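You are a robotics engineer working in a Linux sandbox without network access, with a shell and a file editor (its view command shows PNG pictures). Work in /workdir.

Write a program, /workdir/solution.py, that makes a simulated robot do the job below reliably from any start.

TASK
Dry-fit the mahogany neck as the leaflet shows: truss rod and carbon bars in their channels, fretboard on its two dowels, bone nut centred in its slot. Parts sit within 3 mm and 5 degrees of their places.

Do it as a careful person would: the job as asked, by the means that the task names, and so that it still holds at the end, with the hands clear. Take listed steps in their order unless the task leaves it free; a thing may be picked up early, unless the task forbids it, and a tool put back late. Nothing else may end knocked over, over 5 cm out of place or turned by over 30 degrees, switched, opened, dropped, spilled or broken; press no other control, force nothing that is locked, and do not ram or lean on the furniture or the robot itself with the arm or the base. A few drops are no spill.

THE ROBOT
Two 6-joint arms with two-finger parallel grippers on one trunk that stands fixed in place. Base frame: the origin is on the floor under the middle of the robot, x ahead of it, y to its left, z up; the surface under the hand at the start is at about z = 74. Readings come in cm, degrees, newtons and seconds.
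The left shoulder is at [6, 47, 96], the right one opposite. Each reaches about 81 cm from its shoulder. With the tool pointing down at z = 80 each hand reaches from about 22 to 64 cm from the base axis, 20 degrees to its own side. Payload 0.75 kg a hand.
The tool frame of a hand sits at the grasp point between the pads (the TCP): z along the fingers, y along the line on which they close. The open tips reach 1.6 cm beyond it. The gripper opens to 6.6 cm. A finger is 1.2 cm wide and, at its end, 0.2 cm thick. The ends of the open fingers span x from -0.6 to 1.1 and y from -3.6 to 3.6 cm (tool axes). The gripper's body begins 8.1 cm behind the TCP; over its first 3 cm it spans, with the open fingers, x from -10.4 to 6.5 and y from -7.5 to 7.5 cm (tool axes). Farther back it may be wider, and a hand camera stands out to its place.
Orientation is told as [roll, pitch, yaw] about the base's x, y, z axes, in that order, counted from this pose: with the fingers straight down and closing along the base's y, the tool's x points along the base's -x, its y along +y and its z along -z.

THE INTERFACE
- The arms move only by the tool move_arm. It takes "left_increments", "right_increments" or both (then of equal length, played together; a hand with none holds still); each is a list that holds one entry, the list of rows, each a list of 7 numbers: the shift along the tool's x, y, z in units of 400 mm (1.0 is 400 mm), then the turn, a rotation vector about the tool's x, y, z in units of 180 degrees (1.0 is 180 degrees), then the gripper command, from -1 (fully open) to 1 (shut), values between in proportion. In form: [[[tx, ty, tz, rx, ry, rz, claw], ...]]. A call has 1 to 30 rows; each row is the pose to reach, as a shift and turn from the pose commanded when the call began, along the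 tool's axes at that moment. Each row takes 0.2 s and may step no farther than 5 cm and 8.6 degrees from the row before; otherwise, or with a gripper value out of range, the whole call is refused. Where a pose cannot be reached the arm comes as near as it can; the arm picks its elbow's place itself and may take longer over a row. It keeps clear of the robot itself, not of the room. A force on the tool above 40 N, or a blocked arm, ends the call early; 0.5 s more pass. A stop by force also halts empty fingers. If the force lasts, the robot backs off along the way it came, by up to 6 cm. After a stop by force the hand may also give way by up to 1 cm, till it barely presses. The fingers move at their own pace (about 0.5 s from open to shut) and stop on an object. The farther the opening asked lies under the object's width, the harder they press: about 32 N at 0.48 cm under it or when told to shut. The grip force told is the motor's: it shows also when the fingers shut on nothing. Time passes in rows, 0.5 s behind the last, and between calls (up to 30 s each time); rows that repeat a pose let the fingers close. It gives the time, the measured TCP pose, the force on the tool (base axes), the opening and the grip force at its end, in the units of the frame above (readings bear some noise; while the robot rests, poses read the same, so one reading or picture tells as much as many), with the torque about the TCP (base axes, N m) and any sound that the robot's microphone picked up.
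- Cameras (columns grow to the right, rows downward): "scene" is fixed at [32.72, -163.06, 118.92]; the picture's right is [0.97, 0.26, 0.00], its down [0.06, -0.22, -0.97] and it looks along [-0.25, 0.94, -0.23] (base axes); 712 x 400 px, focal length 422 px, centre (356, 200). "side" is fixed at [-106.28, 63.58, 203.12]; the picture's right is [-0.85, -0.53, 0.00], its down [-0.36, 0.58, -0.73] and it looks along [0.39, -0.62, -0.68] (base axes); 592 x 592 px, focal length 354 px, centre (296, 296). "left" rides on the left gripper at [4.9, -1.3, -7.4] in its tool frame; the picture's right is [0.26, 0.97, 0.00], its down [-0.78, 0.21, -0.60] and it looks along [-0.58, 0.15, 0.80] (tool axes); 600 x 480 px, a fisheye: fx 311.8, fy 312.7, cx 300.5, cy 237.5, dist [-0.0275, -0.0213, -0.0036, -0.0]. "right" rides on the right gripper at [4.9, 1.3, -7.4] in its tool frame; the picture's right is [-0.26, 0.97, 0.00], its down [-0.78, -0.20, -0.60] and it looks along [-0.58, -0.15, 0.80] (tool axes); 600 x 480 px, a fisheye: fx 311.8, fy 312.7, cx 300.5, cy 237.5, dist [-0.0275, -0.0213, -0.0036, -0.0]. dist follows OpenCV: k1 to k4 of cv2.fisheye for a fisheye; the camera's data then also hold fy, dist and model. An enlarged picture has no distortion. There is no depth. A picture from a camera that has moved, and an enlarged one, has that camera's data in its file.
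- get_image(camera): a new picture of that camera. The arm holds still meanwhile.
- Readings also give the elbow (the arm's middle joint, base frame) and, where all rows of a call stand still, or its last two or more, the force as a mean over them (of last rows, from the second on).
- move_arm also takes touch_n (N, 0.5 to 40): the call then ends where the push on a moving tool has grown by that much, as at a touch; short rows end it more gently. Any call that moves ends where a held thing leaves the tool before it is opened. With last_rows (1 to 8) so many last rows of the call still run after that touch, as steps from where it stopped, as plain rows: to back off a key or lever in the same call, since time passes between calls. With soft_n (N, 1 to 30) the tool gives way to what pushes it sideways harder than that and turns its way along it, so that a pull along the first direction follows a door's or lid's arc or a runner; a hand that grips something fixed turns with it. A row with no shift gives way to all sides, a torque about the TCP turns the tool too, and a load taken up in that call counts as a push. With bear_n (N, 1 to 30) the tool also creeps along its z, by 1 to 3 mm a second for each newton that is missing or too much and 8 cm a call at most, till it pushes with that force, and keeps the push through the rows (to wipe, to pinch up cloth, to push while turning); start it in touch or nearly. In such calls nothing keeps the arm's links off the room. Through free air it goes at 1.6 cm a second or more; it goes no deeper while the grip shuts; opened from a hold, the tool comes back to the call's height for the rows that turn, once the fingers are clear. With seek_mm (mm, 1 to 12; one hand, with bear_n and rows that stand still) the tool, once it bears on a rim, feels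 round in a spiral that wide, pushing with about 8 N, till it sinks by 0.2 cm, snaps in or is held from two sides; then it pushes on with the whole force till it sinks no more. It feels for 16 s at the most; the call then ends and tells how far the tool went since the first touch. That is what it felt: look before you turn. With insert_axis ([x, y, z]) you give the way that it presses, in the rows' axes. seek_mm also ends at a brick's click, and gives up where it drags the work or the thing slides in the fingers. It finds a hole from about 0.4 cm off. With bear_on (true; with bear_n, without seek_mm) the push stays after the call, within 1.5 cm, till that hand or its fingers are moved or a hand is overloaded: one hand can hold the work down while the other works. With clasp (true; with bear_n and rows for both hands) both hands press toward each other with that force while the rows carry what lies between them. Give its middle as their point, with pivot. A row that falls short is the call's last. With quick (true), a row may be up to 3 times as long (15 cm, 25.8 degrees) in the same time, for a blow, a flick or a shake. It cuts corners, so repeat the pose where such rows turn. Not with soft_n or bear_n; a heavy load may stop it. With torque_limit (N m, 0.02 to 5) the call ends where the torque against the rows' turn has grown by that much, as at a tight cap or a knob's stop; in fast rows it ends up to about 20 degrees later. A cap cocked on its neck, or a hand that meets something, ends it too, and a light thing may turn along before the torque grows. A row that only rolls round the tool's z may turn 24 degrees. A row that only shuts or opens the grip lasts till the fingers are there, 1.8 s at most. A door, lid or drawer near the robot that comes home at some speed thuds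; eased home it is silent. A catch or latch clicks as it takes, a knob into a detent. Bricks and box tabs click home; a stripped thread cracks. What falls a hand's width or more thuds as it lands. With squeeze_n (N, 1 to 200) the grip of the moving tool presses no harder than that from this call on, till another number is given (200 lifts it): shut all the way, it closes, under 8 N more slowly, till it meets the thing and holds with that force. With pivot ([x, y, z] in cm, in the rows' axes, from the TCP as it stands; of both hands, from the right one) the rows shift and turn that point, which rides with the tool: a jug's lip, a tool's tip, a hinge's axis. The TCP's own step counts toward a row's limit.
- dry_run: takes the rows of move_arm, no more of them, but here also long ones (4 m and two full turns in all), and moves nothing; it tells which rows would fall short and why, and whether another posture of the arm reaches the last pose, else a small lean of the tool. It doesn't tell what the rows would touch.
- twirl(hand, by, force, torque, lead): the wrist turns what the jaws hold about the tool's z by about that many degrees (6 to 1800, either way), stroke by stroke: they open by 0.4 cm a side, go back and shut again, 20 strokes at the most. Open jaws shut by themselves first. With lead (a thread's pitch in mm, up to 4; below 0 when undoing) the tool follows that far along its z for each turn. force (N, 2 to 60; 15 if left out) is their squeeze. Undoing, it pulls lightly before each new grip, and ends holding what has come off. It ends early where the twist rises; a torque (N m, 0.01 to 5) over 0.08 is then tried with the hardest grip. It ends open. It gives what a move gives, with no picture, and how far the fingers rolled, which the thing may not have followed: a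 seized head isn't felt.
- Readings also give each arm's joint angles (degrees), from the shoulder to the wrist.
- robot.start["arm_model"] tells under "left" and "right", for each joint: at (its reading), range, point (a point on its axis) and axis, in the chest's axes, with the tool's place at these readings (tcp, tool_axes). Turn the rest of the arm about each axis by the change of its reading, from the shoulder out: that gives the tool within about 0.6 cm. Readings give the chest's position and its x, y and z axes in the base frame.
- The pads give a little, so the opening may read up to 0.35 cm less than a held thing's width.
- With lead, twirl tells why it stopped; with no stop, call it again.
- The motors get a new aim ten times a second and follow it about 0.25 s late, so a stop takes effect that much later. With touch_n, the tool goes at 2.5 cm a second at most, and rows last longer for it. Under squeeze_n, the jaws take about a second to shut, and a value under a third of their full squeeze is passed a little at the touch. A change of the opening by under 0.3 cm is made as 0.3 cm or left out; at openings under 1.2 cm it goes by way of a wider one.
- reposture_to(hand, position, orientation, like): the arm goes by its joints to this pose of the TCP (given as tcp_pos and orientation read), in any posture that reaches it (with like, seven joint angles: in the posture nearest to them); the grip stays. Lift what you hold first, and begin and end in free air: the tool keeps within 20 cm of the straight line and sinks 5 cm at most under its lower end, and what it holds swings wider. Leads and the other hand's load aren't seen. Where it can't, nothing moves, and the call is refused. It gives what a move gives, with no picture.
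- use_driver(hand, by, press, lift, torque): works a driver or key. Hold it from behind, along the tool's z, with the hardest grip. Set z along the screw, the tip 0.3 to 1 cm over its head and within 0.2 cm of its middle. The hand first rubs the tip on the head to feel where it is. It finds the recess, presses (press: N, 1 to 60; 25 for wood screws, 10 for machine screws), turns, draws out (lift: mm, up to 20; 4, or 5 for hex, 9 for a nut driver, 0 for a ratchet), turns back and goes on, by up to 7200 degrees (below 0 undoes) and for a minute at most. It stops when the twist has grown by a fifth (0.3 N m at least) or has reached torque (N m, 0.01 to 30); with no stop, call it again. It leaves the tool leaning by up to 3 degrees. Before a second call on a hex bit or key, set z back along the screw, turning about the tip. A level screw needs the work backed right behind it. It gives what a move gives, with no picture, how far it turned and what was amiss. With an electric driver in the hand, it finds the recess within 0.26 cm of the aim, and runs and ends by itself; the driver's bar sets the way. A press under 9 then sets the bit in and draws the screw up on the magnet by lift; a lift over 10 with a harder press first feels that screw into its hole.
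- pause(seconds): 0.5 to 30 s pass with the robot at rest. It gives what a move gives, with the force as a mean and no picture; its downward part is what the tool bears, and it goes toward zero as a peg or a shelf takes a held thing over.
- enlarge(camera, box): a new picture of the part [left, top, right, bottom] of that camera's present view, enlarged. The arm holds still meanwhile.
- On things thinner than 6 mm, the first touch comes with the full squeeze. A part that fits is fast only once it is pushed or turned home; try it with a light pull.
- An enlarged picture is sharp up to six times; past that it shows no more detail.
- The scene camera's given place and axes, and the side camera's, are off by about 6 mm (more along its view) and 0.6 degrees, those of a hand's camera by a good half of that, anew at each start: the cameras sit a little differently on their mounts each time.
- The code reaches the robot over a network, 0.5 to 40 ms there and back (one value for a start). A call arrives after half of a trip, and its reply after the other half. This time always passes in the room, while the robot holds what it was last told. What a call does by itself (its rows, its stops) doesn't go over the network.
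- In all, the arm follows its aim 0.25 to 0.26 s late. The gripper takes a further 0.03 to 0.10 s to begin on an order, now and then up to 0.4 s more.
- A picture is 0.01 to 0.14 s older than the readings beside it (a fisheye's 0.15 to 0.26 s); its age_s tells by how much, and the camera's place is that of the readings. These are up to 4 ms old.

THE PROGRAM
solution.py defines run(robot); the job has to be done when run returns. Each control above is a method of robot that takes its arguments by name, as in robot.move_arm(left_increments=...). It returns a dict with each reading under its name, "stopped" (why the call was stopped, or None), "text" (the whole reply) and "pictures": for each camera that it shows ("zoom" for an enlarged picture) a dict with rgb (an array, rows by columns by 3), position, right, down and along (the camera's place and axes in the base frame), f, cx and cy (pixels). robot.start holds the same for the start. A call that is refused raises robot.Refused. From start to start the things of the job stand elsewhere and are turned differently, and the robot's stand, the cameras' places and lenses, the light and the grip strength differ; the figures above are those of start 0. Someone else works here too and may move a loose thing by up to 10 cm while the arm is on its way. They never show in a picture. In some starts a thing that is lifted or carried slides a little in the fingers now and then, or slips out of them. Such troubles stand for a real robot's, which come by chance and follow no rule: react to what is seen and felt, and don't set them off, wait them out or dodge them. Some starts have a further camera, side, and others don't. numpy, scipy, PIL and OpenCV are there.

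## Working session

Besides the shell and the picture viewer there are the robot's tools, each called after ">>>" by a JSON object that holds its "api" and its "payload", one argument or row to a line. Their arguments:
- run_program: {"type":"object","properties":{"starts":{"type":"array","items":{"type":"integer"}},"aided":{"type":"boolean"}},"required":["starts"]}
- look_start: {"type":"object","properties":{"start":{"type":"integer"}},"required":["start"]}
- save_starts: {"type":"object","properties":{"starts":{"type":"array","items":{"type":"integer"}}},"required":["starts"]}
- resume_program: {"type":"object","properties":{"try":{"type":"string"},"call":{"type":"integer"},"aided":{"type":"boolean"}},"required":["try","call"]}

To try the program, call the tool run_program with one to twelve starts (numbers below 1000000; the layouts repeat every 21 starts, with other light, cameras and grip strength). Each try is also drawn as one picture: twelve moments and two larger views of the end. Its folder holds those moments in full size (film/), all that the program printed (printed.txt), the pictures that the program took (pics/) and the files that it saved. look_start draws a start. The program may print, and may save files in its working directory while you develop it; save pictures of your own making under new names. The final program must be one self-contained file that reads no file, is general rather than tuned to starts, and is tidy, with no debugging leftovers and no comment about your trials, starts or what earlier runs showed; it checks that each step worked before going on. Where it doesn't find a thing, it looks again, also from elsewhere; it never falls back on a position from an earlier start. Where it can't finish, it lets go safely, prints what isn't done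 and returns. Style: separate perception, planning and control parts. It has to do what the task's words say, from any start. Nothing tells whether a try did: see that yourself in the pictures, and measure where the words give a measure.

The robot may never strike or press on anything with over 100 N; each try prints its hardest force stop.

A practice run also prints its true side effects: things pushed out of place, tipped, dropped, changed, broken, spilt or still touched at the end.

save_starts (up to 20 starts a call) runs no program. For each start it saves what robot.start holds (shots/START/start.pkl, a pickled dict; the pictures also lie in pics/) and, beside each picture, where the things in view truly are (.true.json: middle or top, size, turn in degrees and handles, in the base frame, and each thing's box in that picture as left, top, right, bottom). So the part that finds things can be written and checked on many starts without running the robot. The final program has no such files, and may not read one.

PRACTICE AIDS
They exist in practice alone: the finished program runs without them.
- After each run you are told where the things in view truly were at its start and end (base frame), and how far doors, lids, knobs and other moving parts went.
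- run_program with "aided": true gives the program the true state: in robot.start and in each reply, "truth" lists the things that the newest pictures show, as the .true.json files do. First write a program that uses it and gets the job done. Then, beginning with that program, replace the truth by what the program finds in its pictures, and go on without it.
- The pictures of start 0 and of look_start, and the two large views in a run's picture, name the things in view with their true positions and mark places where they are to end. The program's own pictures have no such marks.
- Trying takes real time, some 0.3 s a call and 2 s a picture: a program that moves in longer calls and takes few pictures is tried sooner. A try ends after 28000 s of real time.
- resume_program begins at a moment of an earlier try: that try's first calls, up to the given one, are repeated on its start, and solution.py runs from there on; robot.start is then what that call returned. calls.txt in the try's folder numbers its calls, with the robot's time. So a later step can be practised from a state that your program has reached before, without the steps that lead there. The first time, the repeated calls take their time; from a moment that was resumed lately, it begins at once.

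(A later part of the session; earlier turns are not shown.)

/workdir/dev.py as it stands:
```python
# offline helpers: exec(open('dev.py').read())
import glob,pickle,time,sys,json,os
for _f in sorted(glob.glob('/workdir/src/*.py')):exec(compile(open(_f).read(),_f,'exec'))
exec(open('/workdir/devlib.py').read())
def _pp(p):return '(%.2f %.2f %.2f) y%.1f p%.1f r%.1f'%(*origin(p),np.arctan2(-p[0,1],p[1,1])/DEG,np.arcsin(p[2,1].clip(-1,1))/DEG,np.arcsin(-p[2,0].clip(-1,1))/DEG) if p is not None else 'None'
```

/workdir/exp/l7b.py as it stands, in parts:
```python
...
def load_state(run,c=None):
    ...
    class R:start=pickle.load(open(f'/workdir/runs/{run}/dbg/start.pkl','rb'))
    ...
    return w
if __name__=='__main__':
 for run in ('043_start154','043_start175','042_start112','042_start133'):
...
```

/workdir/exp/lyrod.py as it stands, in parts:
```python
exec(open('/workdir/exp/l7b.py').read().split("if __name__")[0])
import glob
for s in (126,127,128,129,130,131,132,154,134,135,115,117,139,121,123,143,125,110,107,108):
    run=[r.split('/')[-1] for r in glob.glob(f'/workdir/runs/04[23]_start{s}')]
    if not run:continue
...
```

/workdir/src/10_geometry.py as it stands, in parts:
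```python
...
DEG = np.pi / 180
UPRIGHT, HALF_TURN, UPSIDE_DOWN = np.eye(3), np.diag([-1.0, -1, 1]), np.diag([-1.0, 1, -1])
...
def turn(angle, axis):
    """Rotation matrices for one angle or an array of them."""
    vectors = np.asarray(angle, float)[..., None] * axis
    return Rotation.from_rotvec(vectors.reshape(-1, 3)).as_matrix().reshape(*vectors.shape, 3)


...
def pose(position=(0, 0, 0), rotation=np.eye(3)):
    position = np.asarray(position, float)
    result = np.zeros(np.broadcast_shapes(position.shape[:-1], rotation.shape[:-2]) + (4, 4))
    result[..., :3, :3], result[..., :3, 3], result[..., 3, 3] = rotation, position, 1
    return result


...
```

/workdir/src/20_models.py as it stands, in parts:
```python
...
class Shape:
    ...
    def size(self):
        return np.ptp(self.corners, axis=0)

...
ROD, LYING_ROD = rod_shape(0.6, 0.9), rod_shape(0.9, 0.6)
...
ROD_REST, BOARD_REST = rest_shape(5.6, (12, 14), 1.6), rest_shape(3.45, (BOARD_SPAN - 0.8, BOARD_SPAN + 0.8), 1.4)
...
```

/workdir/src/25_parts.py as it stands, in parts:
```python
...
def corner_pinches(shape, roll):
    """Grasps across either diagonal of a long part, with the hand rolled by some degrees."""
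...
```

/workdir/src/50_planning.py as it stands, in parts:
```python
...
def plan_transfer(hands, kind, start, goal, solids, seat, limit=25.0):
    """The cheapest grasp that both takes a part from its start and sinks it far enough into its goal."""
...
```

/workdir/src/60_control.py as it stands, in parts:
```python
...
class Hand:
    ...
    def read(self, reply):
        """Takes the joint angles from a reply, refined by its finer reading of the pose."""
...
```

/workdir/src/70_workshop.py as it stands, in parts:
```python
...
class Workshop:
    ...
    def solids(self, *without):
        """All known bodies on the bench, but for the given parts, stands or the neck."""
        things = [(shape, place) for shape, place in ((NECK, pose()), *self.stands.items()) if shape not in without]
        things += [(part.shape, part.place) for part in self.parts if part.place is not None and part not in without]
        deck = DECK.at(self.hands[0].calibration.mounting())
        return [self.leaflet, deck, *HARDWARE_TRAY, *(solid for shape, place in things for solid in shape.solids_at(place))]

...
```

```bash
cd /workdir && export OPENBLAS_NUM_THREADS=1 && sed -n 100,240p src/20_models.py; grep -h "truss rod.* t[5-9][0-9]" runs/04[234]*/out.txt | head; grep -l "truss rod.* t[5-9][0-9]" runs/0*/out.txt
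```

```text
    @cached_property
    def wires(self):
        return np.vstack([solid.wires(min(0.7, self.size.max() / 8)) for solid in self.solids])

    def solids_at(self, place):
        return [solid.at(place) for solid in self.solids]


NECK_TOP, HEAD_TOP, JIG_TOP, CLAMP_TOP = 3.1, 2.34, 0.89, 2.03
HEEL, NUT_SLOT = -32.05, (14.96, 15.59)
NECK_OUTLINE = ((2.9, HEEL), (2.15, 16.35))
HEAD_OUTLINE = ((2.2, 16.35), (2.34, 17.14), (3.715, 19.88), (3.15, 30.3), (1.5, 32.05))
ROD_CHANNEL_END, POCKET_END = 11.02, -28.76
BAR_CHANNEL_X, BAR_CHANNEL_Y = 1.15, (-26.65, 9.52)
DOWEL_HOLES = ((1.25, -29.21), (1.25, 13.15))
TUNER_HOLES = tuple(itertools.product((-2.01, 2.01), (21.375, 25.2, 29.03)))
CLAMPS = (((2.835, 4.275), (-27.08, -23.06)), ((2.28, 3.735), (7.92, 11.93)), ((-4.275, -2.835), (-27.08, -23.06)),
          ((-3.735, -2.28), (7.92, 11.93)), ((-2.19, 2.19), (-33.41, HEEL)), ((-1.5, 1.5), (32.07, 33.8)))
BENCH_X, BENCH_Y = (-23.5, 40.0), (-39.0, 36.0)


def neck_shape():
    jig = box((-5, 5), (-34.04, 34.04), (0, JIG_TOP))
    solids = [jig, slab(NECK_OUTLINE, (JIG_TOP, NECK_TOP)), slab(HEAD_OUTLINE[1:], (JIG_TOP, HEAD_TOP))]
    solids += [box(xs, ys, (JIG_TOP, CLAMP_TOP)) for xs, ys in CLAMPS]
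    rim = NECK_TOP - 0.02
    half = [line((*NECK_OUTLINE[0], rim), (*NECK_OUTLINE[1], rim), -X, LIGHT),
            line((0.525, HEEL, rim), (0.525, POCKET_END, rim), X, LIGHT),
            line((0.335, POCKET_END, rim), (0.335, ROD_CHANNEL_END, rim), X, LIGHT),
            line((0.525, HEEL, rim), (2.9, HEEL, rim), Y, ANY),
            rectangle((BAR_CHANNEL_X - 0.295, BAR_CHANNEL_X + 0.295), BAR_CHANNEL_Y, rim, DARK)]
    half += [line((*a, HEAD_TOP), (*b, HEAD_TOP), -X, LIGHT) for a, b in zip(HEAD_OUTLINE[1:3], HEAD_OUTLINE[2:4])]
    edges = [mirrored(np.concatenate(half)), silhouette(jig, DARK),
             line((-0.335, ROD_CHANNEL_END, rim), (0.335, ROD_CHANNEL_END, rim), Y, LIGHT)]
    edges += [line((-2, y, rim), (2, y, rim), side * Y, LIGHT) for y, side in zip((*NUT_SLOT, 16.35), (-1, 1, -1))]
    edges += [rectangle(xs, ys, CLAMP_TOP - 0.02, LIGHT) for xs, ys in CLAMPS]
    edges += [ring((*hole, rim), 0.32, DARK) for hole in DOWEL_HOLES]
    edges += [ring((*hole, HEAD_TOP), 0.49, DARK) for hole in TUNER_HOLES]
    return Shape(solids, np.concatenate(edges), fuzz=0.001)


def plain_shape(solid, contrast, marks):
    return Shape([solid], silhouette(solid, contrast), [(UPRIGHT, marks)])


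def rod_shape(width, height):
    """Only the blue sleeve has edges to go by: the metal ends mirror what is around them."""
    sleeve, x, z = (-16.75, 20.0), width / 2, height / 2
    body, brass = stick(width, sleeve, height, 0.1), cylinder(0.45, (-21.4, -18.4), Y)
    ends = [stick(width, ys, height, 0.1) for ys in ((-18.4, sleeve[0]), (sleeve[1], 21.4))]
    edges = silhouette(body, BLUE)
    edges = [edges[abs(edges["tangent"] @ Y) > 0.9]]
    for y, inward in zip(sleeve, (Y, -Y)):
        edges.append(line((0.03 - x, y, z), (x - 0.03, y, z), inward, BLUE, (Z, 0 * Z)))
        edges.append(mirrored(line((x, y, 0.05 - z), (x, y, z - 0.05), inward, BLUE, (X, 0 * X))))
    marks = np.vstack([streak(AZURE, *sleeve, 0.9), probes(BROWN, 0.2, [0], np.linspace(-21, -18.8, 8))])
    return Shape([body, *ends, brass], np.concatenate(edges), [(UPRIGHT, marks)], tint=BLUE)


BOARD_LENGTH, SCALE_LENGTH, DOTS_X = 47.0, 63.6, 1.22
BOARD_Y = NUT_SLOT[0] - BOARD_LENGTH / 2


def board_half_width(y):
    return np.interp(y, (-BOARD_LENGTH / 2, BOARD_LENGTH / 2), (2.9, 2.15))


def board_shape():
    body = slab([(board_half_width(y), y) for y in (-BOARD_LENGTH / 2, BOARD_LENGTH / 2)], (-0.3, 0.3))
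    frets = BOARD_LENGTH / 2 - SCALE_LENGTH * (1 - 2 ** (-np.arange(23) / 12))
    fields = (frets[:-1] + frets[1:]) / 2
    dots = fields[[2, 4, 6, 8, 11, 14, 16, 18]]
    edges = [silhouette(body, ANY), ring((0.22, fields[11], 0.3), 0.29, DARK)]
    edges += [ring((x, y - BOARD_Y, 0.3), 0.35, DARK) for x, y in DOWEL_HOLES]
    edges += [ring((DOTS_X, y, 0.3), 0.29, DARK) for y in dots]
    for y, side in itertools.product(frets[1:], (-1, 1)):
        edges.append(line((-2, y + side * 0.045, 0.3), (2, y + side * 0.045, 0.3), -side * Y, DARK))
    marks = [probes(BLACK, 1.3, [DOTS_X], dots, [0.3]), probes(BLACK, -1.3, [DOTS_X], [*(dots - 1), *(dots + 1)], [0.3])]
    return Shape([body], np.concatenate(edges), [(UPRIGHT, np.vstack(marks))])


def rest_shape(half_width, spans, top):
    """Two cross bars on a low spine."""
    bars = [box((-half_width, half_width), ys, (0, top)) for ys in (spans, np.negative(spans))]
    across, middle = np.linspace(-half_width + 0.4, half_width - 0.4, 20), np.mean(spans)
    along = np.linspace(2 - middle, middle - 2, 12)
    marks = [probes(BROWN, 1, across, (-middle, middle), [1.2]),
             probes(BROWN, -1, across, np.outer((-1, 1), (middle - 2, middle + 2)).ravel(), [1.2]),
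             probes(BROWN, 0.6, (-0.8, 0.8), along, [0.6]), probes(BROWN, -0.6, (-1.6, 1.6), along, [0.6])]
    solids = [*bars, box((-1.1, 1.1), (-middle, middle), (0, 0.65))]
    return Shape(solids, np.concatenate([silhouette(solid, -BLUE) for solid in solids]), [(UPRIGHT, np.vstack(marks))])


def block_shape():
    inner, outer = np.linspace(-4, 4, 9), (-5.3, 5.3)
    marks = [probes(BROWN, 1, inner, inner, [0.6]), probes(BROWN, -0.5, inner, outer, [0.6]),
             probes(BROWN, -0.5, outer, inner, [0.6])]
    return plain_shape(box((-4.5, 4.5), (-4.5, 4.5), (-1, 1)), -BLUE, np.vstack(marks))


def dowel_shape():
    heights = (-0.6, -0.2, 0.2, 0.6)
    marks = [probes(BLACK, 1, [0], [0], heights), probes(BLACK, -0.6, (-0.8, 0.8), [0], heights),
             probes(BLACK, -0.6, [0], (-0.8, 0.8), heights), probes(BLACK, -0.3, [0], [0], (1.6, 2.0))]
    body = Solid(np.vstack([cylinder(0.3, (-0.825, 0.825), Z).corners, cylinder(0.225, (-0.9, 0.9), Z).corners]))
    stances = [(UPRIGHT, np.vstack(marks)), (turn(np.pi / 2, X), streak(BLACK, -0.9, 0.9, 0.9))]
    return Shape([body], silhouette(body, SOOT), stances, Z, gap=4.5)


def nut_shape():
    body = box((-0.25, 0.25), (-2.15, 2.15), (-0.6, 0.6))
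    stances = [(attitude, streak(WHITE, -2.15, 2.15, 1.2, top)) for attitude, top in ((UPRIGHT, 0.5), (turn(np.pi / 2, Y), 0.2))]
    return Shape([body], np.concatenate([silhouette(body, PALE), creases(body)]), stances, gap=6)


NECK, BOARD, DOWEL, NUT, BLOCK = neck_shape(), board_shape(), dowel_shape(), nut_shape(), block_shape()
ROD, LYING_ROD = rod_shape(0.6, 0.9), rod_shape(0.9, 0.6)
BAR = plain_shape(stick(0.5, (-18, 18), 0.6, 0.04), SOOT, streak(BLACK, -18, 18, 0.8))
BARE_NECK = Shape(NECK.solids, NECK.edges[(NECK.edges["point"][:, 2] > CLAMP_TOP) | (abs(NECK.edges["tangent"] @ Y) > 0.7)],
                  fuzz=NECK.fuzz)
NECK_SURROUND = Shape(NECK.solids, NECK.edges[(NECK.edges["point"][:, 2] < CLAMP_TOP) | (NECK.edges["point"][:, 1] > 17)],
                      fuzz=NECK.fuzz)
BOARD_SPAN = 14.0
ROD_REST, BOARD_REST = rest_shape(5.6, (12, 14), 1.6), rest_shape(3.45, (BOARD_SPAN - 0.8, BOARD_SPAN + 0.8), 1.4)

BENCH = box((-100, 100), (-100, 100), (-5, 0))
HARDWARE_TRAY = [box((-20, 16), (-70, BENCH_Y[0]), (0, 2)), box((-20, 16), (-70, -40.5), (0, 4.5))]


def leaflet_solid(ends):
    """The standing leaflet, from the two ends of its foot."""
    along = unit(ends[1] - ends[0])
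    back = np.cross(along, Z)
    return Solid([end + side * 1.5 * along + depth * back + z * Z for end, side in zip(ends, (-1, 1))
                  for depth, z in ((-0.3, 0), (10.5, 27.5), (15, 27.5), (22, 0))])


# The robot's own deck, in the base frame.
DECK = box((-30, 16.5), (-62, 62), (75, 84.5))

# The gripper, in its tool frame. The fingers are given shut, the one on the side of +y.
[ 95 c310 931s] measure truss rod sup 0.82/777 x 1.00/2 (-10.19 -5.05 1.77) y6.9 p0.1 r-1.1 d [-0.03 0.19 -0.07][-0.1 -0.2 0] w 3.39 T[-10.2 -5.2 1.8] y7 t76
[100 c331 975s] measure truss rod sup 0.59/596 x 0.56/32 (-0.30 -11.20 5.24) y-0.2 p-2.6 r0.1 d [0.02 -0.16 0.01][0.2 -0.7 0.3] w 0.87 T[-0.3 -11.2 5.3] y0 t78
[104 c347 1014s] measure truss rod sup 0.61/582 x 0.56/32 (-0.33 -10.79 4.42) y-0.1 p-2.2 r-1.0 d [0 -0.01 -0.01][0.1 -0.7 0] w 0.87 T[-0.4 -10.8 4.5] y0 t79
[109 c367 1065s] measure truss rod sup 0.56/554 x 0.47/30 (-0.19 -11.01 3.77) y-0.5 p-2.3 r-2.5 d [0 -0.31 -0.01][-0.1 -1.3 -0.4] w 0.84 T[-0.2 -10.7 3.8] y0 t89
[114 c381 1108s] measure truss rod sup 0.50/533 x 0.48/25 (-0.07 -9.92 3.38) y-0.5 p-0.7 r-3.7 d [-0.03 0.2 -0.02][1.6 -0.8 0.1] w 0.84 T[-0.1 -9.8 3.5] y0 t90
[118 c396 1144s] measure truss rod sup 0.67/496 x 0.33/30 (-10.56 -4.38 3.86) y7.0 p2.2 r-1.8 d [-0.12 0.43 0.15][2 -0.4 0.1] w 0.84 T[-10.5 -4.5 3.8] y7 t92
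[162 c545 1407s] measure truss rod sup 0.82/780 x 1.00/4 (-10.39 -4.98 1.80) y6.8 p0.1 r-1.7 d [-0.09 0.13 0.07][0 -0.1 0] w 3.39 T[-10.4 -5.1 1.8] y7 t69
[167 c572 1457s] measure truss rod sup 0.60/583 x 0.62/32 (-0.35 -11.33 5.12) y0.2 p-2.8 r-0.9 d [0.03 -0.15 -0.15][0.2 -1.7 0.3] w 0.84 T[-0.4 -11.3 5.3] y0 t82
[171 c588 1495s] measure truss rod sup 0.63/540 x 0.65/31 (-0.30 -10.75 4.25) y-0.1 p-2.0 r-1.3 d [0 0 0][0.1 -1 0] w 0.84 T[-0.3 -10.7 4.4] y0 t83
[176 c605 1540s] measure truss rod sup 0.58/548 x 0.37/30 (-0.33 -11.06 3.81) y-0.4 p-2.3 r-2.4 d [-0.04 -0.29 0.07][0 -0.7 -0.3] w 0.81 T[-0.3 -10.8 3.9] y0 t84
runs/043_start128/out.txt
runs/043_start135/out.txt
runs/043_start143/out.txt
runs/044_start194/out.txt
runs/044_start195/out.txt
```

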